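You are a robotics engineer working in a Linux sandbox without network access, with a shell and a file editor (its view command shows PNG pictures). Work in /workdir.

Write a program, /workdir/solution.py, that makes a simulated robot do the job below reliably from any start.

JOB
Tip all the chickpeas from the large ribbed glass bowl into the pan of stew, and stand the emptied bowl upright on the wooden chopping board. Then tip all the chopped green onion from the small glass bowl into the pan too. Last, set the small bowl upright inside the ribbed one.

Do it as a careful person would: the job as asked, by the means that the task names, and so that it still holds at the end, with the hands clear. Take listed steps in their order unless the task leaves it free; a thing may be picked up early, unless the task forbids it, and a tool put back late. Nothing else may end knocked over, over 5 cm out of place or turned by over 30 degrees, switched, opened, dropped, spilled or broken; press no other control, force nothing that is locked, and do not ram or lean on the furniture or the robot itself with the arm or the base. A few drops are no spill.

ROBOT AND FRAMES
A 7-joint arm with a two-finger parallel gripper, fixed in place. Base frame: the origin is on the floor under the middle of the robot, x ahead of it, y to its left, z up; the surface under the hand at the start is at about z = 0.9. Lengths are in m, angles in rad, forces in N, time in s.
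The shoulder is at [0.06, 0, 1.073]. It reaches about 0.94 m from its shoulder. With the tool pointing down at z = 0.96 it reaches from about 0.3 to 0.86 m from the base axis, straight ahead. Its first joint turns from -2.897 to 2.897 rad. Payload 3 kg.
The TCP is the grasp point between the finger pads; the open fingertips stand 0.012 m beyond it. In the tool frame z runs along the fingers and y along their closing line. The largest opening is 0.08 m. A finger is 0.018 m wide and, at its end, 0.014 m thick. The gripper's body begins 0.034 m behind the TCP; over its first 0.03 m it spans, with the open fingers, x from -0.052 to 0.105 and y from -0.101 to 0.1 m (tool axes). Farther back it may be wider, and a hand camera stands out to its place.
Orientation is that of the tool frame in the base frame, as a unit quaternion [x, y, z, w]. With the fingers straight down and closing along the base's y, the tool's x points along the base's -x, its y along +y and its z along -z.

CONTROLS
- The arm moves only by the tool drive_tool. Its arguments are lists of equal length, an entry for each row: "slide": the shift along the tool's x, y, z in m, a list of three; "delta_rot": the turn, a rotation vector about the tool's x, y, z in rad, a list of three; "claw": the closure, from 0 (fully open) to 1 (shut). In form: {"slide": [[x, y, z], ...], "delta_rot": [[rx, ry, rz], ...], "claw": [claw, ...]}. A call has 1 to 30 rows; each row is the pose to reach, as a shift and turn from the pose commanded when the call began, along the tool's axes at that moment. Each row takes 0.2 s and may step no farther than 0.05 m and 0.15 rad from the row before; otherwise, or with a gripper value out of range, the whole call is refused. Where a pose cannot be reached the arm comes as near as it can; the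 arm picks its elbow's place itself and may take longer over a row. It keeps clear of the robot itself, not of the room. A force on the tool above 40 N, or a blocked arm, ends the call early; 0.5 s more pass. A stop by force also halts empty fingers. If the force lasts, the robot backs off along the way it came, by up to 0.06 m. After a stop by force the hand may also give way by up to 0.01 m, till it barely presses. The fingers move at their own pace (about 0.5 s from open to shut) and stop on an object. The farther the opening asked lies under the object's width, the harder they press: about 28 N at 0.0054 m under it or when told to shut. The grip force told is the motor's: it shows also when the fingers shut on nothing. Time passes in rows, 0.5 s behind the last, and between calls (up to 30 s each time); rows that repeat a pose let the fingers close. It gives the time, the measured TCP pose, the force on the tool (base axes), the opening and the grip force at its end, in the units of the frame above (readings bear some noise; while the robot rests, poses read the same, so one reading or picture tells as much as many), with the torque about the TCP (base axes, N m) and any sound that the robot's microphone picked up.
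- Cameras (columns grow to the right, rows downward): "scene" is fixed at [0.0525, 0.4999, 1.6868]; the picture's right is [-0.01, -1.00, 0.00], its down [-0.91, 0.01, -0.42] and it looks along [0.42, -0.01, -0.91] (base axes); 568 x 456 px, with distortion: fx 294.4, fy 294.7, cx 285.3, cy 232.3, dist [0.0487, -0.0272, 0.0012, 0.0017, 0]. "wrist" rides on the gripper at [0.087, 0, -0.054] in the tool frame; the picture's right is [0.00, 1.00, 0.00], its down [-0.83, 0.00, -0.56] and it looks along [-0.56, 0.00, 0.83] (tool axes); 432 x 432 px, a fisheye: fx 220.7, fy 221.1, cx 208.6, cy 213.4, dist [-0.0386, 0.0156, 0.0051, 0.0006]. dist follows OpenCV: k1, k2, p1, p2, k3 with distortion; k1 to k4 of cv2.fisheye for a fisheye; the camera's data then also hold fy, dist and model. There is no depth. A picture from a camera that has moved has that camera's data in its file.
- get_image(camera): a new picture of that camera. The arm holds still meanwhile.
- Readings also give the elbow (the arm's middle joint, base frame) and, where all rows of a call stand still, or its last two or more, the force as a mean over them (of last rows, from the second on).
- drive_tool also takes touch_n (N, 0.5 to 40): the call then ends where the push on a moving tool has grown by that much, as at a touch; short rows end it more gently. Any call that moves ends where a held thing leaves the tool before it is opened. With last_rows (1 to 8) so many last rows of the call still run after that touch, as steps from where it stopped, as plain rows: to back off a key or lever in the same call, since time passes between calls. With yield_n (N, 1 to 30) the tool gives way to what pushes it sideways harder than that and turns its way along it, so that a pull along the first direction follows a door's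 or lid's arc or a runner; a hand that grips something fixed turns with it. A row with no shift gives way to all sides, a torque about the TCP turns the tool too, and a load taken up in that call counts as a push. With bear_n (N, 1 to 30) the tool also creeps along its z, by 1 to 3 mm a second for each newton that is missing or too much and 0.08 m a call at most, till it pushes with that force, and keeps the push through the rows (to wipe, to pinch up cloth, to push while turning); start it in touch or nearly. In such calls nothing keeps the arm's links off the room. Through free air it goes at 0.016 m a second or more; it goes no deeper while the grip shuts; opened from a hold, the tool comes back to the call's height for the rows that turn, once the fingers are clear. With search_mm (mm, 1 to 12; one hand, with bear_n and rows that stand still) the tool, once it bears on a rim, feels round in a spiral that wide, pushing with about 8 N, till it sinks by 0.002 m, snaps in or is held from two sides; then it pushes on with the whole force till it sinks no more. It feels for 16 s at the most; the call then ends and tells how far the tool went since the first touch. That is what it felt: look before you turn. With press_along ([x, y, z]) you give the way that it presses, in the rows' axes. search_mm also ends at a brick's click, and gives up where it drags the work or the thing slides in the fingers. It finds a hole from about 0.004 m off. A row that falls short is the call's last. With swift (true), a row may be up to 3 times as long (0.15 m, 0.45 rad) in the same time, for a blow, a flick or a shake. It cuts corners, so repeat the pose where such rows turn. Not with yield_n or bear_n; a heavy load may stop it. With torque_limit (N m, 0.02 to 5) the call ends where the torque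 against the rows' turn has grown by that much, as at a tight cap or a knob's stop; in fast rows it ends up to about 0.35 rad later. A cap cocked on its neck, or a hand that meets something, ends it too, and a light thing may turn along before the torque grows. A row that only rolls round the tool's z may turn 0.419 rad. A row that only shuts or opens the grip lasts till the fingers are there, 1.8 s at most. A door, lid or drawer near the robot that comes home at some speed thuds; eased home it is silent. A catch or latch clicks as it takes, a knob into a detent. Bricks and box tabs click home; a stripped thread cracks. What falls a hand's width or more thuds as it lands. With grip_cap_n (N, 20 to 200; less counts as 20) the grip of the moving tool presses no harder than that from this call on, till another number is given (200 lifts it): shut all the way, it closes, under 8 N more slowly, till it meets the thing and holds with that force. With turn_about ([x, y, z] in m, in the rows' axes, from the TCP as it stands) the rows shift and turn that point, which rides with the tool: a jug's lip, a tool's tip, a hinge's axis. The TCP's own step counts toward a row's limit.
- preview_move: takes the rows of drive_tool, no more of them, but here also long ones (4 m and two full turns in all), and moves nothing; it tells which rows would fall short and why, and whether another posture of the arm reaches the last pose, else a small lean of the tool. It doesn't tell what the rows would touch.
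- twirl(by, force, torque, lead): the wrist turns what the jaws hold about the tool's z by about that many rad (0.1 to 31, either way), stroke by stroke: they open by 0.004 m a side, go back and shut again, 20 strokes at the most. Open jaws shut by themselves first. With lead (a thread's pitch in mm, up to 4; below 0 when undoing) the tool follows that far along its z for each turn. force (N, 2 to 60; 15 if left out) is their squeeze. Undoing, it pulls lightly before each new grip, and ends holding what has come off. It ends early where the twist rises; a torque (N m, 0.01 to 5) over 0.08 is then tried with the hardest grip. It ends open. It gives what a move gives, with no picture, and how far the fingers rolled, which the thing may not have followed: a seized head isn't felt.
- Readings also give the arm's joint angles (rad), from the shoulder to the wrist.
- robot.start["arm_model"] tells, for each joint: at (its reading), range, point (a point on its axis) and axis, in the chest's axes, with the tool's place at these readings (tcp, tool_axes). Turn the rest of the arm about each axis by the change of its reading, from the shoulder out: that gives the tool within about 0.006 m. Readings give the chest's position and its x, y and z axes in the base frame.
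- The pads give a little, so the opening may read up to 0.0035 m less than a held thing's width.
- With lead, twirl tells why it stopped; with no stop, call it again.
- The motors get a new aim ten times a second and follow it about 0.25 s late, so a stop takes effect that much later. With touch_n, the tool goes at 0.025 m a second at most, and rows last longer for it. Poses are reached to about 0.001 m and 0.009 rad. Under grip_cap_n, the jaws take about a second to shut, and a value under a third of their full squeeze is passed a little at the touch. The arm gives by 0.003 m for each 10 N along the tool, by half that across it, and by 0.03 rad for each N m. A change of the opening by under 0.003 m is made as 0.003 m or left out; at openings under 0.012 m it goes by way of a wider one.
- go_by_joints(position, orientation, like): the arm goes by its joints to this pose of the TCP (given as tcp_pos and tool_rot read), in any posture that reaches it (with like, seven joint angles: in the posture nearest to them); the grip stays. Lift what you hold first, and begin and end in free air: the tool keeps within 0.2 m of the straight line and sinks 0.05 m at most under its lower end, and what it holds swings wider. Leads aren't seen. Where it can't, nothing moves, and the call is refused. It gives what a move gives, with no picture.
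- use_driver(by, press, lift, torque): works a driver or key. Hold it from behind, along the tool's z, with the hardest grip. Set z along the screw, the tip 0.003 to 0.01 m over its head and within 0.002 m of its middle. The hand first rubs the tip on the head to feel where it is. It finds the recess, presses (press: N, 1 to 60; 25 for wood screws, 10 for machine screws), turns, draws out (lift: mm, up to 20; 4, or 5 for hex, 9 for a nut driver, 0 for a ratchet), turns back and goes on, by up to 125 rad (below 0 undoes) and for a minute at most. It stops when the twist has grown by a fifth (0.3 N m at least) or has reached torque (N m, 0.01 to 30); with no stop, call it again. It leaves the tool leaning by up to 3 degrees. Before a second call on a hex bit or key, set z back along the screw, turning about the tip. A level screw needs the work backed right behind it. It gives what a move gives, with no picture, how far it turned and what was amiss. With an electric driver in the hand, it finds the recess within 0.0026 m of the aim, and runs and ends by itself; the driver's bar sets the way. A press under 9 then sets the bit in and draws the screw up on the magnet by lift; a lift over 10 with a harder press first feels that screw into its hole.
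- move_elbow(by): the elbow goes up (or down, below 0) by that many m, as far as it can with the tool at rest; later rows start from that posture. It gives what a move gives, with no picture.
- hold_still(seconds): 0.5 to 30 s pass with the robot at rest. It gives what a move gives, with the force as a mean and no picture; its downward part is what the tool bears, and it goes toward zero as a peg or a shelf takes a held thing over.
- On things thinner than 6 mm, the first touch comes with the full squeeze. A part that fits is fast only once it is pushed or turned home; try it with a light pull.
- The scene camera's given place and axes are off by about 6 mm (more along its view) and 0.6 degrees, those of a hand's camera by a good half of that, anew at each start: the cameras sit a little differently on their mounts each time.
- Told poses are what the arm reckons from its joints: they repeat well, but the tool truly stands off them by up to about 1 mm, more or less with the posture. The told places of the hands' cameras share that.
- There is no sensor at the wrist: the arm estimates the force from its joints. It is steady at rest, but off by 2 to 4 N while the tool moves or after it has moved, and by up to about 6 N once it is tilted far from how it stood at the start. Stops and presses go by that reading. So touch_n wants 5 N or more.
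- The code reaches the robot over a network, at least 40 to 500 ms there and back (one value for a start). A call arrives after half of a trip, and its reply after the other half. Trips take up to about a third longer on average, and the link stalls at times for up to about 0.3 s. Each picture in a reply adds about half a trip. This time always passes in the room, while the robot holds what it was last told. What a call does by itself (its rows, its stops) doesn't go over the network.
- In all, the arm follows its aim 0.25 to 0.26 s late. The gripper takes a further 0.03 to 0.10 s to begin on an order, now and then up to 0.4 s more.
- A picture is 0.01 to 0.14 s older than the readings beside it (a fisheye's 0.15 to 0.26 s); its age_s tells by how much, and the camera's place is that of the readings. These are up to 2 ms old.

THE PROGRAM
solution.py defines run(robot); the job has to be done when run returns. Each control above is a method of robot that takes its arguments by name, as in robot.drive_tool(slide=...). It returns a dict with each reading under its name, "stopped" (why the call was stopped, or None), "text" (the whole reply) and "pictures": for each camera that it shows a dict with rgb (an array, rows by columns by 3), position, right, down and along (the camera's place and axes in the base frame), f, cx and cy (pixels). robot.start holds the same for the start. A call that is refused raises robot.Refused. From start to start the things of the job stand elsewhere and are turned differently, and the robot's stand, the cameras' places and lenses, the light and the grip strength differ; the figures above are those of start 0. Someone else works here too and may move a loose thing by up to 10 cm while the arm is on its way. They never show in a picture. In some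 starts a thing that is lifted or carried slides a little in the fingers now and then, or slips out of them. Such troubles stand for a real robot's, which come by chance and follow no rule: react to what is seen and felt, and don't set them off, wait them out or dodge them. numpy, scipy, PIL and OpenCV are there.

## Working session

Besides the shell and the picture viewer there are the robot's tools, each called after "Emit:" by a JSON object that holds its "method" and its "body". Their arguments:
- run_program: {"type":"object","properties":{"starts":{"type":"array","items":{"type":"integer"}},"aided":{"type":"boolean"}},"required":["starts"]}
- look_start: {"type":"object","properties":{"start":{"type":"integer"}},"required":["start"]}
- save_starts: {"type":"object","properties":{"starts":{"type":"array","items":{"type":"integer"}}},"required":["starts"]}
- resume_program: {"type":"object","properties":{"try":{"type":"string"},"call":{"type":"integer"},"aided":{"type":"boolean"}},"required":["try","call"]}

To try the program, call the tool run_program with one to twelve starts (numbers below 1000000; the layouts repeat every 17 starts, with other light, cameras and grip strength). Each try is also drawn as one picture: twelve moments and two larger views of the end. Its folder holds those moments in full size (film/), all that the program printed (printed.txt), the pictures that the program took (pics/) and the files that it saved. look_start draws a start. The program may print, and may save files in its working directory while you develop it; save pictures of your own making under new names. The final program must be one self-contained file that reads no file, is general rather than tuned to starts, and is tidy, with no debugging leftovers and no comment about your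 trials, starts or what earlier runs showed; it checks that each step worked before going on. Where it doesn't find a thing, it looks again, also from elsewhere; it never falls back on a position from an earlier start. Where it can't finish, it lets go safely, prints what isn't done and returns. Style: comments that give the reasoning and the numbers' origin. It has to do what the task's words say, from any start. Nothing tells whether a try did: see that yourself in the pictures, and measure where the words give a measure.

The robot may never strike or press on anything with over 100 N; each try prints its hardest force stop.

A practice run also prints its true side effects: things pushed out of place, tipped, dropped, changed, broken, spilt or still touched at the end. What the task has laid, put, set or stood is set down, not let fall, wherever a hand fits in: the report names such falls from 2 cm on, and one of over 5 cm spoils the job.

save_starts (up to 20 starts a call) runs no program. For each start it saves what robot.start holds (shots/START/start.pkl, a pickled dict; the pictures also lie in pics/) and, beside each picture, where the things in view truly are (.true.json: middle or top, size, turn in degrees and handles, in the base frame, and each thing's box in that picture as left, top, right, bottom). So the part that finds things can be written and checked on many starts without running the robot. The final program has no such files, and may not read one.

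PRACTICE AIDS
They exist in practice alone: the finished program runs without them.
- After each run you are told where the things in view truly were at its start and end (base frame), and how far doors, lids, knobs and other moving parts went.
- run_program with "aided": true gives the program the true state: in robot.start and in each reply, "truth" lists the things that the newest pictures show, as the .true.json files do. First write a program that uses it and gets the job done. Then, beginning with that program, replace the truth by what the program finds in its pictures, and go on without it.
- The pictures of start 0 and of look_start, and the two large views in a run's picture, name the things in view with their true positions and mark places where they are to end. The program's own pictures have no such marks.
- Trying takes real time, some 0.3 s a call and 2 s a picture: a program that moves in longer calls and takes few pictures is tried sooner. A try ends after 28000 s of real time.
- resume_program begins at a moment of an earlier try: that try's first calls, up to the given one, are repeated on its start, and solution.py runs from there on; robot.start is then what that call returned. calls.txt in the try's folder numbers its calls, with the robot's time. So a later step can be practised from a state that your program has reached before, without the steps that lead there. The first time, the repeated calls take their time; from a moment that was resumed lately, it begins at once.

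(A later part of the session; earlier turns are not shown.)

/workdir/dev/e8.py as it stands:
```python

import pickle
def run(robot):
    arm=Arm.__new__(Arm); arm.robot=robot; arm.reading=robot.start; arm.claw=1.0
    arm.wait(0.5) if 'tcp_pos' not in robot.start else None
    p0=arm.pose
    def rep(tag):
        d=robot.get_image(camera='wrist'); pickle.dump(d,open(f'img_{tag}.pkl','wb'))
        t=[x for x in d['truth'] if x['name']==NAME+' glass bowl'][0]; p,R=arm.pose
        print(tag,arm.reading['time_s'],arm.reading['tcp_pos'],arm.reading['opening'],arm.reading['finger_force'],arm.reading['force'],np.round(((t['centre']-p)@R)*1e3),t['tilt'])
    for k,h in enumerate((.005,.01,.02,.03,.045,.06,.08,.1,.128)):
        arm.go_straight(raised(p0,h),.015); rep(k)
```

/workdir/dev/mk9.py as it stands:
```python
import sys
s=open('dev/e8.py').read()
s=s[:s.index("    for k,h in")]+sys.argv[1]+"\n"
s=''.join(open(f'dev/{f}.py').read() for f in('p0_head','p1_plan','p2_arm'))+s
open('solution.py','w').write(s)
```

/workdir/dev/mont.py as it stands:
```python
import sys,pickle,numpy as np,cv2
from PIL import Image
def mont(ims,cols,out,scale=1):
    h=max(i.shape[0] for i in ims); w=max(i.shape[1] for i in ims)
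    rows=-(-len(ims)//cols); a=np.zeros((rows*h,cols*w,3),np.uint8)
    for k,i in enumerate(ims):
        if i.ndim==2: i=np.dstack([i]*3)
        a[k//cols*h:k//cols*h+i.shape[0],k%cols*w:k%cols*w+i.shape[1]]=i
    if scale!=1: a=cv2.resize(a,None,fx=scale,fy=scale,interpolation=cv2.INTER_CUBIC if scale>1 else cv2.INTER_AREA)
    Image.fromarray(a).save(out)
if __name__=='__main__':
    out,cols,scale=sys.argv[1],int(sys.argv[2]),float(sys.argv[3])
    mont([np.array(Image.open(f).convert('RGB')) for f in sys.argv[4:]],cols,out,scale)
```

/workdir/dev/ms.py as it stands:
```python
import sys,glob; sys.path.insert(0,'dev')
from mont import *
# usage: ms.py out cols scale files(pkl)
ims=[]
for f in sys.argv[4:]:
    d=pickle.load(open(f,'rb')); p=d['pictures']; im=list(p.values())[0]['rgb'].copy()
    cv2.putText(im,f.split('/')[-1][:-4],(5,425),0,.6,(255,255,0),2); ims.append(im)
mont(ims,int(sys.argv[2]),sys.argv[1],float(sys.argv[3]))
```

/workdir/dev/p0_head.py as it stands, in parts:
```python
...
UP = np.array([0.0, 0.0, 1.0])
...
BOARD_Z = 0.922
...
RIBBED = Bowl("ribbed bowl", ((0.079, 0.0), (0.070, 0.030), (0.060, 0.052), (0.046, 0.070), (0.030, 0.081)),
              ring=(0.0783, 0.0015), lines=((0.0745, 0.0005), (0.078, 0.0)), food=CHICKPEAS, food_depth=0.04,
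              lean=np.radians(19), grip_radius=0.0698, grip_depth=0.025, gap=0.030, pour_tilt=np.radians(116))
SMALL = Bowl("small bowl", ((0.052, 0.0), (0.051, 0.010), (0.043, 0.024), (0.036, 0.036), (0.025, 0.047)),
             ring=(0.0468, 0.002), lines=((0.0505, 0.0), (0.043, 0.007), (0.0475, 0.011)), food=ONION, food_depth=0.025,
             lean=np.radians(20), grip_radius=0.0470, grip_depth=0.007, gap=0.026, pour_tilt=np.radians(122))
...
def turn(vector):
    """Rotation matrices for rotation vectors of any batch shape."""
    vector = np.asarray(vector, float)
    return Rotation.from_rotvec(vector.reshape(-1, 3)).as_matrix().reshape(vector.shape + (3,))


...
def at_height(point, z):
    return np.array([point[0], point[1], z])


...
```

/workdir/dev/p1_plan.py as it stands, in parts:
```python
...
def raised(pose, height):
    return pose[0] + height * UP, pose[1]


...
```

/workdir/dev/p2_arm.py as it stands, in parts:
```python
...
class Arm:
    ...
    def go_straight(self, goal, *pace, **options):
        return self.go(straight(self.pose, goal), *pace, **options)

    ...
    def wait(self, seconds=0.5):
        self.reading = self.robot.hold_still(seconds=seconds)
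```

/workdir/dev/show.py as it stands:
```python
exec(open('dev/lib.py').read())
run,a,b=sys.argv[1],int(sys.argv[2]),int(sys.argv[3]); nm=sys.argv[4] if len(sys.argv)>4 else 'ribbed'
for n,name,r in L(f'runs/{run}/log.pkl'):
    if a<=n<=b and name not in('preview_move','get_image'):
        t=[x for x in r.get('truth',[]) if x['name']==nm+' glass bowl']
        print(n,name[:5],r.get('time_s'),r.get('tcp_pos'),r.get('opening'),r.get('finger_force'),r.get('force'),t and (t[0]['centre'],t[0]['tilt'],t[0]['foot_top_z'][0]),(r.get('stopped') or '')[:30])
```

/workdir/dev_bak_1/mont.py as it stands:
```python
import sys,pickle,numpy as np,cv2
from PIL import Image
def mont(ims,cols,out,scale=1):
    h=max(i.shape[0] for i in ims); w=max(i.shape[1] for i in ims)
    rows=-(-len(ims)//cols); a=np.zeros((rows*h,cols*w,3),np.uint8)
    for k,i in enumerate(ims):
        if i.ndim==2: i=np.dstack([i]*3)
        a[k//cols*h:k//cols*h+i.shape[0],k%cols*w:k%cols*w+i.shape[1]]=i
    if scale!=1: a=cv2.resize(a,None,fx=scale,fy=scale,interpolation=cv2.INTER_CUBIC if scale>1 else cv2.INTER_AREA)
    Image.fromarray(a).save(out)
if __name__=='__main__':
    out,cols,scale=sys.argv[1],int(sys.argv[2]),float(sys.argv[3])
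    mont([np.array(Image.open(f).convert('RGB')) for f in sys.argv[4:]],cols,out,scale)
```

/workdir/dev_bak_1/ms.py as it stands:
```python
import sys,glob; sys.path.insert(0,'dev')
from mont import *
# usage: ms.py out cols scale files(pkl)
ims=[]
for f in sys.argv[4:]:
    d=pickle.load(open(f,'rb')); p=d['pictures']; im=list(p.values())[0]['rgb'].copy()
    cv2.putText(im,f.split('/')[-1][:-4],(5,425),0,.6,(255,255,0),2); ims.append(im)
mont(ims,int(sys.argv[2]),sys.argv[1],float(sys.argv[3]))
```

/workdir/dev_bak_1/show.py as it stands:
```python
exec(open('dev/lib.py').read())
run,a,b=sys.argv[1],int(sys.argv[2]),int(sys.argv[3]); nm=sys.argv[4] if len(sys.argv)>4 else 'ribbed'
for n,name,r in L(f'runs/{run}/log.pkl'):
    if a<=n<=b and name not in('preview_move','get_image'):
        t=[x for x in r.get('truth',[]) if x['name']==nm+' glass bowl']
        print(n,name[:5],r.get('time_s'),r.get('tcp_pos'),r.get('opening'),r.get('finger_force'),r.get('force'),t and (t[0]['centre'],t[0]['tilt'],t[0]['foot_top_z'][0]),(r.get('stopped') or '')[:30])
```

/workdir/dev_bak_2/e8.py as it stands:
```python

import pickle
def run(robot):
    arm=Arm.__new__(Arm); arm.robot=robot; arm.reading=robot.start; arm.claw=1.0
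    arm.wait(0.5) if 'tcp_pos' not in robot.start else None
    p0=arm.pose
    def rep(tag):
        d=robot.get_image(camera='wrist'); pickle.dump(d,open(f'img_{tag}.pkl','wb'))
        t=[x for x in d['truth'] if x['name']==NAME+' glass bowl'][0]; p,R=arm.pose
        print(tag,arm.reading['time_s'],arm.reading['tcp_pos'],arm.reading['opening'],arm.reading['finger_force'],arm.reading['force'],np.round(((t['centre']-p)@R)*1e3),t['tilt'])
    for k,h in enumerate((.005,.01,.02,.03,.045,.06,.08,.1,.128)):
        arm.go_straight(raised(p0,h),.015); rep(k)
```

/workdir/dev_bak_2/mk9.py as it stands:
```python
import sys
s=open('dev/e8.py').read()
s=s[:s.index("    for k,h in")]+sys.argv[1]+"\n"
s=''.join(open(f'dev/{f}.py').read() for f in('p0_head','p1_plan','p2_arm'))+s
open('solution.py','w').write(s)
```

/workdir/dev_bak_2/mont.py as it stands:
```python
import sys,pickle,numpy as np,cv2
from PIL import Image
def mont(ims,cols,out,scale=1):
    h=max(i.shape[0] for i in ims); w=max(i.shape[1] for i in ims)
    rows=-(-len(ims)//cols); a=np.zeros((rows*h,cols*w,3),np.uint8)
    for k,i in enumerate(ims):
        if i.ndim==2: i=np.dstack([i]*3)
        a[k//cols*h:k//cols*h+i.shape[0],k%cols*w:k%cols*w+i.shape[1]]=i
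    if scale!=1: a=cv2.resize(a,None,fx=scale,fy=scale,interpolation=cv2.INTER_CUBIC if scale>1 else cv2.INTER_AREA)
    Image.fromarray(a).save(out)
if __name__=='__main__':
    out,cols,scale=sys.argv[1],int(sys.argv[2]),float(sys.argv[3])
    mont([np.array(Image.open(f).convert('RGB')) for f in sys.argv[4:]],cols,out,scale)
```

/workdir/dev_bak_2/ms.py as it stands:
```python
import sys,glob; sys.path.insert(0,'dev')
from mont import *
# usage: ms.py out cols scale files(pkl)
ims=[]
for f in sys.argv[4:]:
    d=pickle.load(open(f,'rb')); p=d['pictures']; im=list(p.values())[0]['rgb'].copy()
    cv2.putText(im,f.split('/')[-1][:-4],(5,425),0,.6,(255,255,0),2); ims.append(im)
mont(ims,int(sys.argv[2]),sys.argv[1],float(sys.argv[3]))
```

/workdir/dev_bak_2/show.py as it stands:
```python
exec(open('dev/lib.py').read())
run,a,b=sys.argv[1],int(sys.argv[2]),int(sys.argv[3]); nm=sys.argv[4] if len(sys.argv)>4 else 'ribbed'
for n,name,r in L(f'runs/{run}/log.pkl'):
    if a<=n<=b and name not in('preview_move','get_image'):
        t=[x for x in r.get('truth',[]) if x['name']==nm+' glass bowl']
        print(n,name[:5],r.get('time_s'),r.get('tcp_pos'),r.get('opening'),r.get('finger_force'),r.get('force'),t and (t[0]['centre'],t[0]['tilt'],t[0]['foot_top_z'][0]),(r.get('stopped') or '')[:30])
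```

Emit:
{"method": "run_program", "body": {"starts": [35,19,37,38,39,40], "aided": true}}

```text
start 35: the program ran to its end; ended at 207 s after 96 calls; force stops 0; side effects: none; picture: runs/025_start35/film.png
truly, at the start (base frame, m): ribbed glass bowl middle [0.81, -0.121, 0.963], turned 11.0 degrees; saute pan middle [0.68, 0.445, 0.966], turned -11.0 degrees; bamboo chopping board middle [0.585, -0.048, 0.911], turned 1.0 degrees; small glass bowl middle [0.493, -0.095, 0.946], turned 1.0 degrees
truly, at the end (base frame, m): ribbed glass bowl middle [0.806, -0.118, 0.963], turned -35.0 degrees; saute pan middle [0.68, 0.445, 0.966], turned -12.0 degrees; bamboo chopping board middle [0.585, -0.048, 0.911], turned 1.0 degrees; small glass bowl middle [0.809, -0.116, 0.952], turned 77.0 degrees; chickpea bowl top [0.806, -0.118, 0.928], turned -35.0 degrees
truly, parts that move: pepper mill head turns from 0 (shut) to 360 (open) degrees: -0 at the start, -0 to -0 on the way, -0 at the end
  # 29 56.4 SLID ribbed [1. 3. 4.] tilt 3 z 1.088 open 0.0048
  # 34 68.7 SLID ribbed [-1. -3. -5.] tilt 99 z 1.087 open 0.0036

start 19: the program ran to its end; ended at 211 s after 98 calls; force stops 0; side effects: none; picture: runs/025_start19/film.png
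truly, at the start (base frame, m): ribbed glass bowl middle [0.791, -0.264, 0.963], turned 6.0 degrees; saute pan middle [0.68, 0.345, 0.966], turned -11.0 degrees; bamboo chopping board middle [0.573, -0.172, 0.911], turned -4.0 degrees; small glass bowl middle [0.478, -0.21, 0.946], turned -4.0 degrees; chickpea bowl top [0.791, -0.264, 0.928], turned 6.0 degrees
truly, at the end (base frame, m): ribbed glass bowl middle [0.79, -0.265, 0.963], turned -22.0 degrees; saute pan middle [0.68, 0.345, 0.966], turned -11.0 degrees; bamboo chopping board middle [0.573, -0.172, 0.911], turned -4.0 degrees; small glass bowl middle [0.787, -0.266, 0.952], turned 90.0 degrees; chickpea bowl top [0.79, -0.265, 0.928], turned -22.0 degrees

start 37: the program ran to its end; ended at 226 s after 96 calls; force stops 0; side effects: none; picture: runs/025_start37/film.png
truly, at the start (base frame, m): ribbed glass bowl middle [0.281, 0.567, 0.963], turned -35.0 degrees; saute pan middle [0.612, 0.478, 0.966], turned -146.0 degrees; bamboo chopping board middle [0.179, 0.78, 0.911], turned -45.0 degrees; small glass bowl middle [0.082, 0.815, 0.946], turned -45.0 degrees; chickpea bowl top [0.281, 0.567, 0.928], turned -35.0 degrees; pepper mill head middle [0.711, 0.114, 1.177], turned to -0.0 degrees (shut 0.0, open 360.0); pepper mill middle [0.711, 0.114, 1.025], turned -45.0 degrees; lid middle [0.714, 0.231, 0.986], turned -165.0 degrees; minus key middle [0.467, 0.215, 0.904], slid to -0.0 (shut 0.0, open 0.002); plus key middle [0.498, 0.184, 0.904], slid to -0.0 (shut 0.0, open 0.002); balsamic vinegar bottle stopper middle [0.863, 0.261, 1.193], turned -45.0 degrees; front zone key middle [0.396, 0.286, 0.904], slid to -0.0 (shut 0.0, open 0.002); olive oil bottle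 stopper middle [0.876, 0.17, 1.193], turned -45.0 degrees
truly, at the end (base frame, m): ribbed glass bowl middle [0.282, 0.569, 0.963], turned 10.0 degrees; saute pan middle [0.612, 0.478, 0.966], turned -147.0 degrees; bamboo chopping board middle [0.179, 0.78, 0.911], turned -45.0 degrees; small glass bowl middle [0.282, 0.57, 0.952], turned -56.0 degrees; chickpea bowl top [0.282, 0.569, 0.928], turned 10.0 degrees
truly, parts that move: pepper mill head turns from 0 (shut) to 360 (open) degrees: -0 at the start, -0 to -0 on the way, -0 at the end; minus key slides from 0 (shut) to 2 (open) mm: -0 at the start, -0 to -0 on the way, -0 at the end; plus key slides from 0 (shut) to 2 (open) mm: -0 at the start, -0 to -0 on the way, -0 at the end; front zone key slides from 0 (shut) to 2 (open) mm: -0 at the start, -0 to -0 on the way, -0 at the end; hob power key slides from 0 (shut) to 2 (open) mm: -0 at the start, -0 to -0 on the way, -0 at the end; rear zone key slides from 0 (shut) to 2 (open) mm: -0 at the start, -0 to -0 on the way, -0 at the end

start 38: the program ran to its end; ended at 223 s after 96 calls; force stops 0; side effects: none; picture: runs/025_start38/film.png
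truly, at the start (base frame, m): ribbed glass bowl middle [0.5, 0.102, 0.963], turned -80.0 degrees; saute pan middle [0.67, -0.195, 0.966], turned 168.0 degrees; bamboo chopping board middle [0.579, 0.325, 0.911], turned -90.0 degrees; small glass bowl middle [0.534, 0.418, 0.946], turned -90.0 degrees; chickpea bowl top [0.5, 0.102, 0.928], turned -80.0 degrees
truly, at the end (base frame, m): ribbed glass bowl middle [0.499, 0.098, 0.963], turned 130.0 degrees; saute pan middle [0.67, -0.195, 0.966], turned 168.0 degrees; bamboo chopping board middle [0.579, 0.325, 0.911], turned -90.0 degrees; small glass bowl middle [0.501, 0.093, 0.952], turned -148.0 degrees; chickpea bowl top [0.499, 0.098, 0.928], turned 130.0 degrees
truly, parts that move: pepper mill head turns from 0 (shut) to 360 (open) degrees: -0 at the start, -0 to -0 on the way, -0 at the end; hob power key slides from 0 (shut) to 2 (open) mm: -0 at the start, -0 to -0 on the way, -0 at the end; rear zone key slides from 0 (shut) to 2 (open) mm: -0 at the start, -0 to -0 on the way, -0 at the end; front zone key slides from 0 (shut) to 2 (open) mm: -0 at the start, -0 to -0 on the way, -0 at the end; minus key slides from 0 (shut) to 2 (open) mm: -0 at the start, -0 to -0 on the way, -0 at the end; plus key slides from 0 (shut) to 2 (open) mm: -0 at the start, -0 to -0 on the way, -0 at the end

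start 39: the program ran to its end; ended at 268 s after 131 calls; force stops 0; side effects: spilled 6 ml or g; something was spilt; picture: runs/025_start39/film.png
truly, at the start (base frame, m): ribbed glass bowl middle [0.832, -0.239, 0.963], turned 9.0 degrees; saute pan middle [0.679, 0.445, 0.966], turned -11.0 degrees; bamboo chopping board middle [0.61, -0.158, 0.911], turned -1.0 degrees; small glass bowl middle [0.516, -0.201, 0.946], turned -1.0 degrees
truly, at the end (base frame, m): ribbed glass bowl middle [0.83, -0.242, 0.963], turned 10.0 degrees; saute pan middle [0.679, 0.445, 0.966], turned -11.0 degrees; bamboo chopping board middle [0.61, -0.158, 0.911], turned -1.0 degrees; small glass bowl middle [0.828, -0.24, 0.952], turned 140.0 degrees; chickpea bowl top [0.83, -0.242, 0.928], turned 10.0 degrees
  # 65 130.2 SLID small  [1. 1. 6.] tilt 2 z 1.026 open 0.0034
Trying again: the small bowl slides in the fingers.

start 40: the program ran to its end; ended at 221 s after 98 calls; force stops 0; side effects: none; picture: runs/025_start40/film.png
truly, at the start (base frame, m): ribbed glass bowl middle [0.317, 0.461, 0.963], turned -35.0 degrees; saute pan middle [0.647, 0.372, 0.966], turned -146.0 degrees; bamboo chopping board middle [0.214, 0.674, 0.911], turned -45.0 degrees; small glass bowl middle [0.117, 0.709, 0.946], turned -45.0 degrees; chickpea bowl top [0.317, 0.461, 0.928], turned -35.0 degrees
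truly, at the end (base frame, m): ribbed glass bowl middle [0.322, 0.46, 0.963], turned 142.0 degrees; saute pan middle [0.647, 0.372, 0.966], turned -147.0 degrees; bamboo chopping board middle [0.214, 0.674, 0.911], turned -45.0 degrees; small glass bowl middle [0.322, 0.456, 0.952], turned 30.0 degrees; chickpea bowl top [0.322, 0.46, 0.928], turned 142.0 degrees
truly, parts that move: pepper mill head turns from 0 (shut) to 360 (open) degrees: -0 at the start, -0 to -0 on the way, -0 at the end; hob power key slides from 0 (shut) to 2 (open) mm: -0 at the start, -0 to -0 on the way, -0 at the end; rear zone key slides from 0 (shut) to 2 (open) mm: -0 at the start, -0 to -0 on the way, -0 at the end; front zone key slides from 0 (shut) to 2 (open) mm: -0 at the start, -0 to -0 on the way, -0 at the end; minus key slides from 0 (shut) to 2 (open) mm: -0 at the start, -0 to -0 on the way, -0 at the end; plus key slides from 0 (shut) to 2 (open) mm: -0 at the start, -0 to -0 on the way, -0 at the end
```

```bash
cd /workdir; python dev/show.py 025_start39 58 100 small; ls runs/025_start39/*.pkl | xargs -n1 basename | tr '\n' ' '; python dev/ms.py /tmp/a.png 4 0.9 runs/025_start39/img0{59,63,67,75,79,83,87,91}.pkl 2>&1 | tail -1
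```

```text
58 drive 114.8 [0.5864, -0.1621, 1.0464] 0.0256 0.0 [0.0, 0.8, 0.2] ([0.516, -0.201, 0.946], 0, 0.922) 
59 hold_ 115.9 [0.5864, -0.1623, 1.0467] 0.0256 0.0 [0.0, 0.9, 0.3] ([0.516, -0.201, 0.946], 0, 0.922) 
61 drive 121.1 [0.559, -0.1774, 0.9618] 0.0256 0.1 [0.1, 0.1, 0.2] ([0.516, -0.201, 0.946], 0, 0.922) 
62 drive 122.1 [0.559, -0.1775, 0.9622] 0.0034 43.3 [0.0, -0.2, 0.9] ([0.517, -0.201, 0.946], 0, 0.922) 
63 hold_ 123.2 [0.559, -0.1774, 0.9622] 0.0034 43.0 [0.0, -0.2, 1.0] ([0.517, -0.201, 0.946], 0, 0.922) 
65 drive 130.2 [0.559, -0.178, 1.0484] 0.0034 42.8 [-1.3, 1.0, -1.2] ([0.516, -0.201, 1.026], 2, 1.0) 
66 drive 133.8 [0.5598, -0.1779, 1.0899] 0.0034 43.2 [-0.4, 0.6, -0.8] ([0.516, -0.201, 1.068], 2, 1.042) 
67 hold_ 134.9 [0.5597, -0.1779, 1.0896] 0.0034 43.3 [-0.4, 0.6, -0.8] ([0.516, -0.201, 1.068], 2, 1.042) 
70 drive 136.7 [0.5633, -0.1753, 1.0961] 0.0034 42.7 [-1.1, 0.4, -1.4] ([0.52, -0.199, 1.074], 2, 1.049) 
71 drive 142.5 [0.5639, -0.1749, 0.9796] 0.0034 43.3 [-0.9, 1.0, -0.3] ([0.521, -0.198, 0.957], 2, 0.932) 
72 drive 145.7 [0.5644, -0.1747, 0.9678] 0.0034 43.5 [-0.4, 0.6, 1.4] ([0.521, -0.198, 0.946], 2, 0.92) stopped in row 13: the force o
73 drive 146.7 [0.5639, -0.1746, 0.9674] 0.0263 0.1 [-0.9, 0.4, 0.5] ([0.521, -0.198, 0.946], 0, 0.922) 
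74 drive 148.5 [0.5992, -0.1546, 1.0804] 0.0263 0.0 [0.1, 1.1, 1.0] ([0.521, -0.198, 0.946], 0, 0.922) 
75 drive 149.9 [0.5991, -0.1544, 1.1001] 0.0263 0.1 [-1.5, 0.3, 0.9] ([0.521, -0.198, 0.946], 0, 0.922) 
76 drive 151.1 [0.5991, -0.1545, 1.0998] 0.08 0.1 [-1.5, 0.4, 0.9] ([0.521, -0.198, 0.946], 0, 0.922) 
77 drive 154.8 [0.4642, -0.116, 1.3604] 0.08 0.1 [0.8, 0.4, -0.5] ([0.521, -0.198, 0.946], 0, 0.922) 
78 go_by 157.3 [0.38, 0.2718, 1.3602] 0.08 0.1 [0.2, 0.6, 0.7] ([0.521, -0.198, 0.946], 0, 0.922) 
79 hold_ 158.4 [0.3804, 0.2715, 1.3602] 0.08 0.0 [0.3, 0.4, 0.8] ([0.521, -0.198, 0.946], 0, 0.922) 
81 go_by 161.3 [0.4638, -0.1163, 1.3602] 0.08 0.0 [0.3, 1.7, 0.2] ([0.521, -0.198, 0.946], 0, 0.922) 
82 hold_ 162.4 [0.4638, -0.1159, 1.3603] 0.08 0.0 [0.3, 1.7, 0.2] ([0.521, -0.198, 0.946], 0, 0.922) 
85 drive 167.1 [0.5788, -0.2161, 1.0862] 0.08 0.0 [-0.9, 0.5, 0.0] ([0.521, -0.198, 0.946], 0, 0.922) 
86 hold_ 168.2 [0.5788, -0.2158, 1.0866] 0.08 0.0 [-0.9, 0.4, 0.0] ([0.521, -0.198, 0.946], 0, 0.922) 
89 drive 173.7 [0.4802, -0.243, 1.0865] 0.08 0.1 [0.9, 1.0, 2.3] ([0.521, -0.198, 0.946], 0, 0.922) 
90 hold_ 174.8 [0.4799, -0.2427, 1.0862] 0.08 0.0 [0.7, 1.5, 2.5] ([0.521, -0.198, 0.946], 0, 0.922) 
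93 drive 179.8 [0.5978, -0.1787, 1.0467] 0.0257 0.0 [-1.4, 0.7, 0.4] ([0.521, -0.198, 0.946], 0, 0.922) 
94 hold_ 180.9 [0.5977, -0.1788, 1.0467] 0.0257 0.1 [-1.5, 0.8, 0.2] ([0.521, -0.198, 0.946], 0, 0.922) 
96 drive 185.9 [0.5676, -0.1867, 0.9612] 0.0257 0.1 [-0.2, 0.4, -0.4] ([0.521, -0.198, 0.946], 0, 0.922) 
97 drive 186.9 [0.5682, -0.187, 0.9621] 0.0038 43.1 [-1.1, -0.2, 1.3] ([0.522, -0.199, 0.946], 1, 0.921) 
98 hold_ 188.0 [0.5682, -0.187, 0.9621] 0.0038 43.2 [-1.2, -0.3, 1.5] ([0.522, -0.199, 0.946], 1, 0.921) 
100 drive 195.1 [0.5678, -0.1863, 1.0485] 0.0038 42.7 [0.7, 0.5, -1.2] ([0.522, -0.198, 1.032], 1, 1.008) 
img004.pkl img007.pkl img011.pkl img015.pkl img019.pkl img023.pkl img027.pkl img031.pkl img038.pkl img048.pkl img052.pkl img056.pkl img060.pkl img064.pkl img068.pkl img080.pkl img083.pkl img087.pkl img091.pkl img095.pkl img099.pkl img103.pkl img108.pkl img115.pkl img120.pkl img129.pkl log.pkl FileNotFoundError: [Errno 2] No such file or directory: 'runs/025_start39/img059.pkl'
```

```bash
cd /workdir; python dev/ms.py /tmp/a.png 3 1.2 runs/025_start39/img{052,064,068,087,103,115}.pkl 2>&1 | tail -1
```

```text
(no output)
```

View /tmp/a.png

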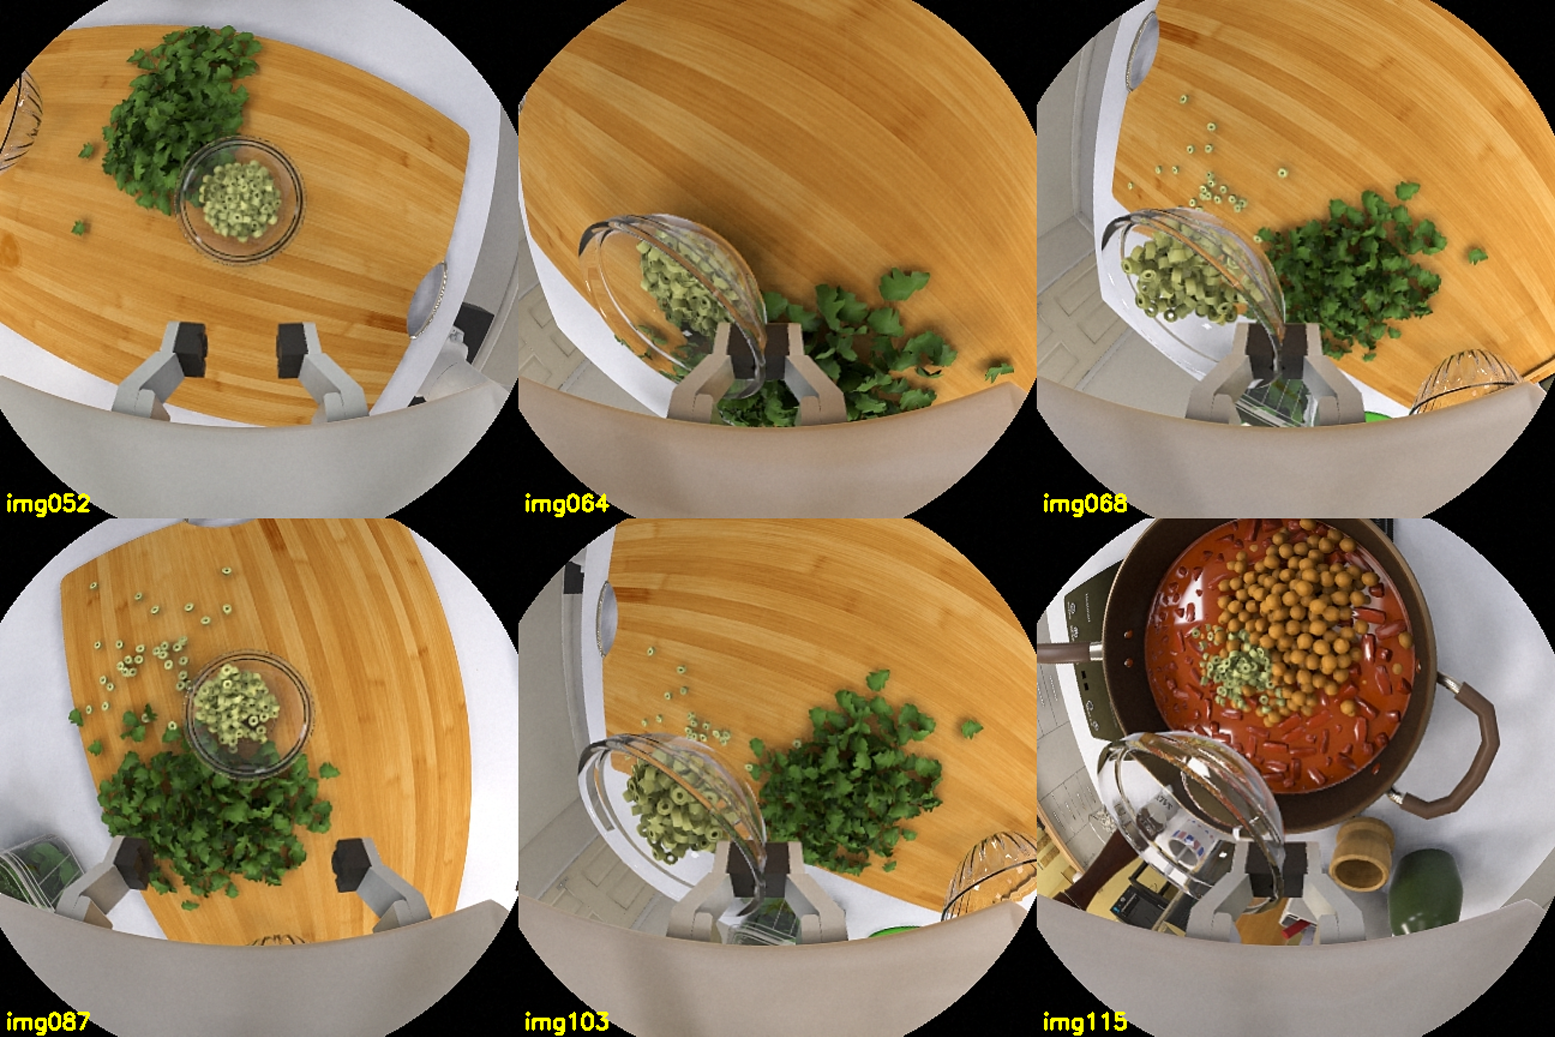

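```bash
cd /workdir; python dev/mk9.py "    global NAME; NAME='small'
    g=p0
    for k in range(1,16):
        arm.go_straight(raised(g,.003*k),.003)
        r=arm.reading; t=[x for x in r['truth'] if x['name']=='small glass bowl'][0]; p,R=arm.pose
        print(k,r['time_s'],r['tcp_pos'],r['opening'],r['finger_force'],r['force'],np.round(((t['centre']-p)@R)*1e3),t['tilt'],t['foot_top_z'],r.get('stopped'),[v for kk,v in r.items() if 'sound' in kk])
    arm.go_straight(raised(g,.128),.01); arm.wait(.5); rep('c')"
```

```text
(no output)
```

Emit:
{"method": "resume_program", "body": {"try": "025_start39", "call": 64, "aided": true}}

```text
start 39: the program ran to its end; ended at 147 s after 18 calls; force stops 0; side effects: spilled 8 ml or g; onion bowl is still touched; something was spilt; picture: runs/026_start39/film.png
truly, at the start (base frame, m): ribbed glass bowl middle [0.832, -0.239, 0.963], turned 9.0 degrees; saute pan middle [0.679, 0.445, 0.966], turned -11.0 degrees; bamboo chopping board middle [0.61, -0.158, 0.911], turned -1.0 degrees; small glass bowl middle [0.516, -0.201, 0.946], turned -1.0 degrees
truly, at the end (base frame, m): ribbed glass bowl middle [0.829, -0.242, 0.963], turned 10.0 degrees; saute pan middle [0.679, 0.445, 0.966], turned -11.0 degrees; bamboo chopping board middle [0.61, -0.158, 0.911], turned -1.0 degrees; small glass bowl middle [0.516, -0.199, 1.07], turned -1.0 degrees; slotted wooden spatula middle [0.941, -0.167, 0.929], turned 92.0 degrees; spinach tub lid middle [0.669, -0.593, 1.016], turned 94.0 degrees
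1 124.7 [0.5593, -0.1774, 0.964] 0.0034 43.0 [0.3, 0.5, -1.3] [  0. -40.  33.] 0 [0.923, 0.971] None []
2 126.1 [0.559, -0.1775, 0.969] 0.0034 43.3 [-0.9, -0.4, -2.2] [  0. -39.  32.] 0 [0.928, 0.976] None []
3 127.3 [0.5589, -0.1774, 0.9719] 0.0034 43.1 [-0.7, -0.3, -2.1] [  0. -39.  33.] 0 [0.932, 0.979] None []
4 128.5 [0.559, -0.1777, 0.9741] 0.0034 42.7 [-0.5, 0.7, -1.4] [  0. -39.  32.] 1 [0.933, 0.981] None []
5 129.9 [0.559, -0.1773, 0.9773] 0.0034 42.9 [-1.0, 0.9, -1.4] [  0. -40.  32.] 0 [0.937, 0.984] None []
6 131.3 [0.5593, -0.1774, 0.9802] 0.0034 43.1 [-0.4, 0.6, -1.5] [  0. -40.  32.] 0 [0.94, 0.987] None []
7 132.7 [0.5589, -0.1776, 0.9839] 0.0034 42.9 [0.0, 0.9, -1.7] [  0. -39.  32.] 0 [0.943, 0.991] None []
8 133.9 [0.5594, -0.1777, 0.9863] 0.0034 43.0 [-0.4, 0.6, -1.4] [  0. -39.  32.] 0 [0.946, 0.994] None []
9 135.3 [0.5586, -0.1775, 0.9898] 0.0034 43.0 [-0.6, 0.1, -1.1] [  2. -39.  36.] 2 [0.943, 0.995] None []
10 136.5 [0.5589, -0.1774, 0.9925] 0.0034 43.2 [-1.0, 0.2, -1.3] [  2. -39.  36.] 2 [0.946, 0.999] None []
11 137.7 [0.559, -0.1774, 0.9945] 0.0034 43.2 [-0.9, 1.1, -1.4] [  1. -38.  36.] 2 [0.948, 1.001] None []
12 139.2 [0.5587, -0.1777, 0.9984] 0.0034 43.0 [-1.0, 1.2, -1.7] [  2. -39.  36.] 2 [0.952, 1.005] None []
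13 140.6 [0.5588, -0.178, 1.0017] 0.0034 43.2 [-0.6, 1.8, -1.9] [  1. -39.  36.] 2 [0.955, 1.007] None []
14 141.8 [0.5596, -0.177, 1.004] 0.0034 43.3 [-0.3, 1.5, -1.8] [  2. -39.  36.] 2 [0.958, 1.01] None []
15 143.2 [0.559, -0.1781, 1.008] 0.0034 42.7 [-0.5, 0.9, -1.4] [  1. -39.  36.] 2 [0.961, 1.014] None []
c 147.1 [0.5594, -0.177, 1.0898] 0.0034 42.6 [-1.5, 0.9, -1.4] [  2. -39.  36.] 3
```

```bash
cd /workdir; cat > dev/mk10.py <<'E'
import sys,subprocess
name,tilt=sys.argv[1],float(sys.argv[2]); extra=sys.argv[3] if len(sys.argv)>3 else ''
code=f"""    global NAME; NAME='{name}'
    bowl=SMALL if NAME=='small' else RIBBED
    rep('a')
    t=[x for x in robot.get_image(camera='wrist')['truth'] if x['name']==NAME+' glass bowl'][0]
    p,R=p0; c=at_height(t['centre'],BOARD_Z); out=(p-c)*[1,1,0]; out/=np.linalg.norm(out)
    piv=c+bowl.outline[-1][0]*out; T=turn(np.radians({tilt})*np.cross(UP,out))
    g=(piv+T@(p-piv)+.003*UP,T@R)
    arm.go_straight(g,.003,.04{extra}); rep('b')
    arm.go_straight(raised(g,.128),.003); arm.wait(.5); rep('c')
    p,R=arm.pose
    arm.go_straight((p+.07*out+.03*UP,R),.02); arm.wait(.5); rep('d')"""
subprocess.run(['python','dev/mk9.py',code])
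E
python dev/mk10.py small 20; grep -n "" runs/015_start20/calls.txt | sed -n 92,104p; python dev/show.py 015_start20 92 103 small
```

```text
92:92 182.0 s preview_move
93:93 185.7 s drive_tool
94:94 187.0 s hold_still
95:95 187.4 s get_image
96:96 192.7 s drive_tool
97:97 194.0 s drive_tool
98:98 195.3 s hold_still
99:99 195.7 s get_image
100:100 199.1 s drive_tool
101:101 200.4 s hold_still
102:102 200.8 s get_image
103:103 201.6 s preview_move
104:104 205.7 s drive_tool
93 drive 185.7 [0.1498, 0.774, 1.0471] 0.0258 0.0 [-0.8, 0.0, -0.5] ([0.082, 0.815, 0.946], 0, 0.922) 
94 hold_ 187.0 [0.1498, 0.7741, 1.0469] 0.0258 0.0 [-0.7, 0.0, -0.5] ([0.082, 0.815, 0.946], 0, 0.922) 
96 drive 192.7 [0.1222, 0.7896, 0.9618] 0.0258 0.0 [0.6, -0.3, -0.4] ([0.082, 0.815, 0.946], 0, 0.922) 
97 drive 194.0 [0.123, 0.7898, 0.9625] 0.0039 38.3 [0.1, 0.9, -0.1] ([0.081, 0.814, 0.946], 0, 0.922) 
98 hold_ 195.3 [0.123, 0.7897, 0.9624] 0.0039 38.0 [0.1, 0.9, -0.1] ([0.081, 0.814, 0.946], 0, 0.922) 
100 drive 199.1 [0.1223, 0.7895, 1.0892] 0.0035 37.9 [-0.3, 0.5, -2.3] ([0.078, 0.815, 1.063], 0, 1.039) 
101 hold_ 200.4 [0.1224, 0.7896, 1.0893] 0.0035 38.1 [-0.2, 0.5, -2.2] ([0.078, 0.815, 1.063], 0, 1.039) 
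```

Emit:
{"method": "resume_program", "body": {"try": "025_start39", "call": 64, "aided": true}}

```text
start 39: the program ran to its end; ended at 141 s after 11 calls; force stops 0; side effects: onion bowl is still touched; picture: runs/027_start39/film.png
truly, at the start (base frame, m): ribbed glass bowl middle [0.832, -0.239, 0.963], turned 9.0 degrees; saute pan middle [0.679, 0.445, 0.966], turned -11.0 degrees; bamboo chopping board middle [0.61, -0.158, 0.911], turned -1.0 degrees; small glass bowl middle [0.516, -0.201, 0.946], turned -1.0 degrees
truly, at the end (base frame, m): ribbed glass bowl middle [0.829, -0.242, 0.963], turned 10.0 degrees; saute pan middle [0.679, 0.445, 0.966], turned -11.0 degrees; bamboo chopping board middle [0.61, -0.158, 0.911], turned -1.0 degrees; small glass bowl middle [0.583, -0.163, 1.109], turned -2.0 degrees; slotted wooden spatula middle [0.941, -0.167, 0.929], turned 92.0 degrees
a 123.2 [0.559, -0.1773, 0.9622] 0.0034 42.9 [0.0, -0.2, 1.0] [ -0. -40.  32.] 0
b 126.4 [0.5701, -0.1716, 0.955] 0.0034 43.0 [-1.8, -0.4, -0.2] [  0. -39.  32.] 19
c 137.9 [0.5692, -0.1716, 1.082] 0.0034 42.8 [-1.4, 0.1, -2.6] [  0. -39.  37.] 20
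d 140.9 [0.6305, -0.1366, 1.112] 0.0034 42.5 [-0.7, 0.8, -1.6] [  0. -40.  37.] 20
```

```bash
cd /workdir; python dev/ms.py /tmp/a.png 4 1.0 runs/026_start39/img_c.pkl runs/027_start39/img_{b,c,d}.pkl
```

```text
(no output)
```

View /tmp/a.png

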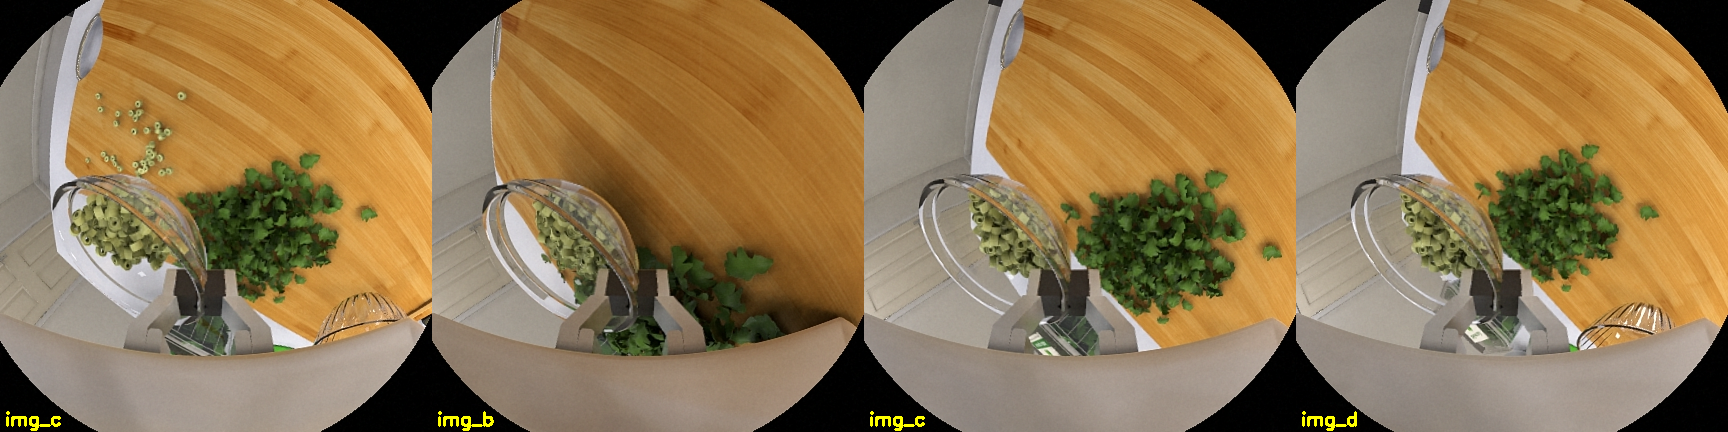

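Emit:
{"method": "resume_program", "body": {"try": "015_start20", "call": 99, "aided": true}}

```text
start 20: the program ran to its end; ended at 218 s after 11 calls; force stops 0; side effects: onion bowl is still touched; picture: runs/028_start20/film.png
truly, at the start (base frame, m): ribbed glass bowl middle [0.281, 0.567, 0.963], turned -35.0 degrees; saute pan middle [0.612, 0.478, 0.966], turned -146.0 degrees; bamboo chopping board middle [0.179, 0.78, 0.911], turned -45.0 degrees; small glass bowl middle [0.082, 0.815, 0.946], turned -45.0 degrees; chickpea bowl top [0.281, 0.567, 0.928], turned -35.0 degrees; pepper mill head middle [0.711, 0.114, 1.177], turned to -0.0 degrees (shut 0.0, open 360.0); balsamic vinegar bottle stopper middle [0.863, 0.261, 1.193], turned -45.0 degrees; olive oil bottle stopper middle [0.876, 0.17, 1.193], turned -45.0 degrees; pepper mill middle [0.711, 0.114, 1.025], turned -45.0 degrees; lid middle [0.714, 0.231, 0.986], turned -165.0 degrees; plus key middle [0.498, 0.184, 0.904], slid to -0.0 (shut 0.0, open 0.002); minus key middle [0.467, 0.215, 0.904], slid to -0.0 (shut 0.0, open 0.002)
truly, at the end (base frame, m): ribbed glass bowl middle [0.282, 0.569, 0.963], turned -95.0 degrees; saute pan middle [0.612, 0.478, 0.966], turned -147.0 degrees; bamboo chopping board middle [0.179, 0.78, 0.911], turned -45.0 degrees; small glass bowl middle [0.148, 0.776, 1.108], turned -41.0 degrees; phone middle [-0.042, 0.605, 0.905], turned -43.0 degrees
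truly, parts that move: pepper mill head turns from 0 (shut) to 360 (open) degrees: -0 at the start, -0 to -0 on the way, -0 at the end; plus key slides from 0 (shut) to 2 (open) mm: -0 at the start, -0 to -0 on the way, -0 at the end; minus key slides from 0 (shut) to 2 (open) mm: -0 at the start, -0 to -0 on the way, -0 at the end
a 195.7 [0.1228, 0.7901, 0.9622] 0.0039 38.2 [0.1, 0.9, 0.0] [ 0. 40. 32.] 0
b 200.2 [0.1336, 0.7833, 0.9546] 0.0039 38.1 [0.1, 0.4, -0.8] [-1. 39. 32.] 19
c 212.8 [0.134, 0.7838, 1.0825] 0.0032 38.1 [0.3, 0.8, -1.4] [ 0. 39. 38.] 20
d 216.8 [0.1947, 0.749, 1.112] 0.0032 37.5 [-0.4, 0.3, -2.9] [ 0. 39. 38.] 20
```

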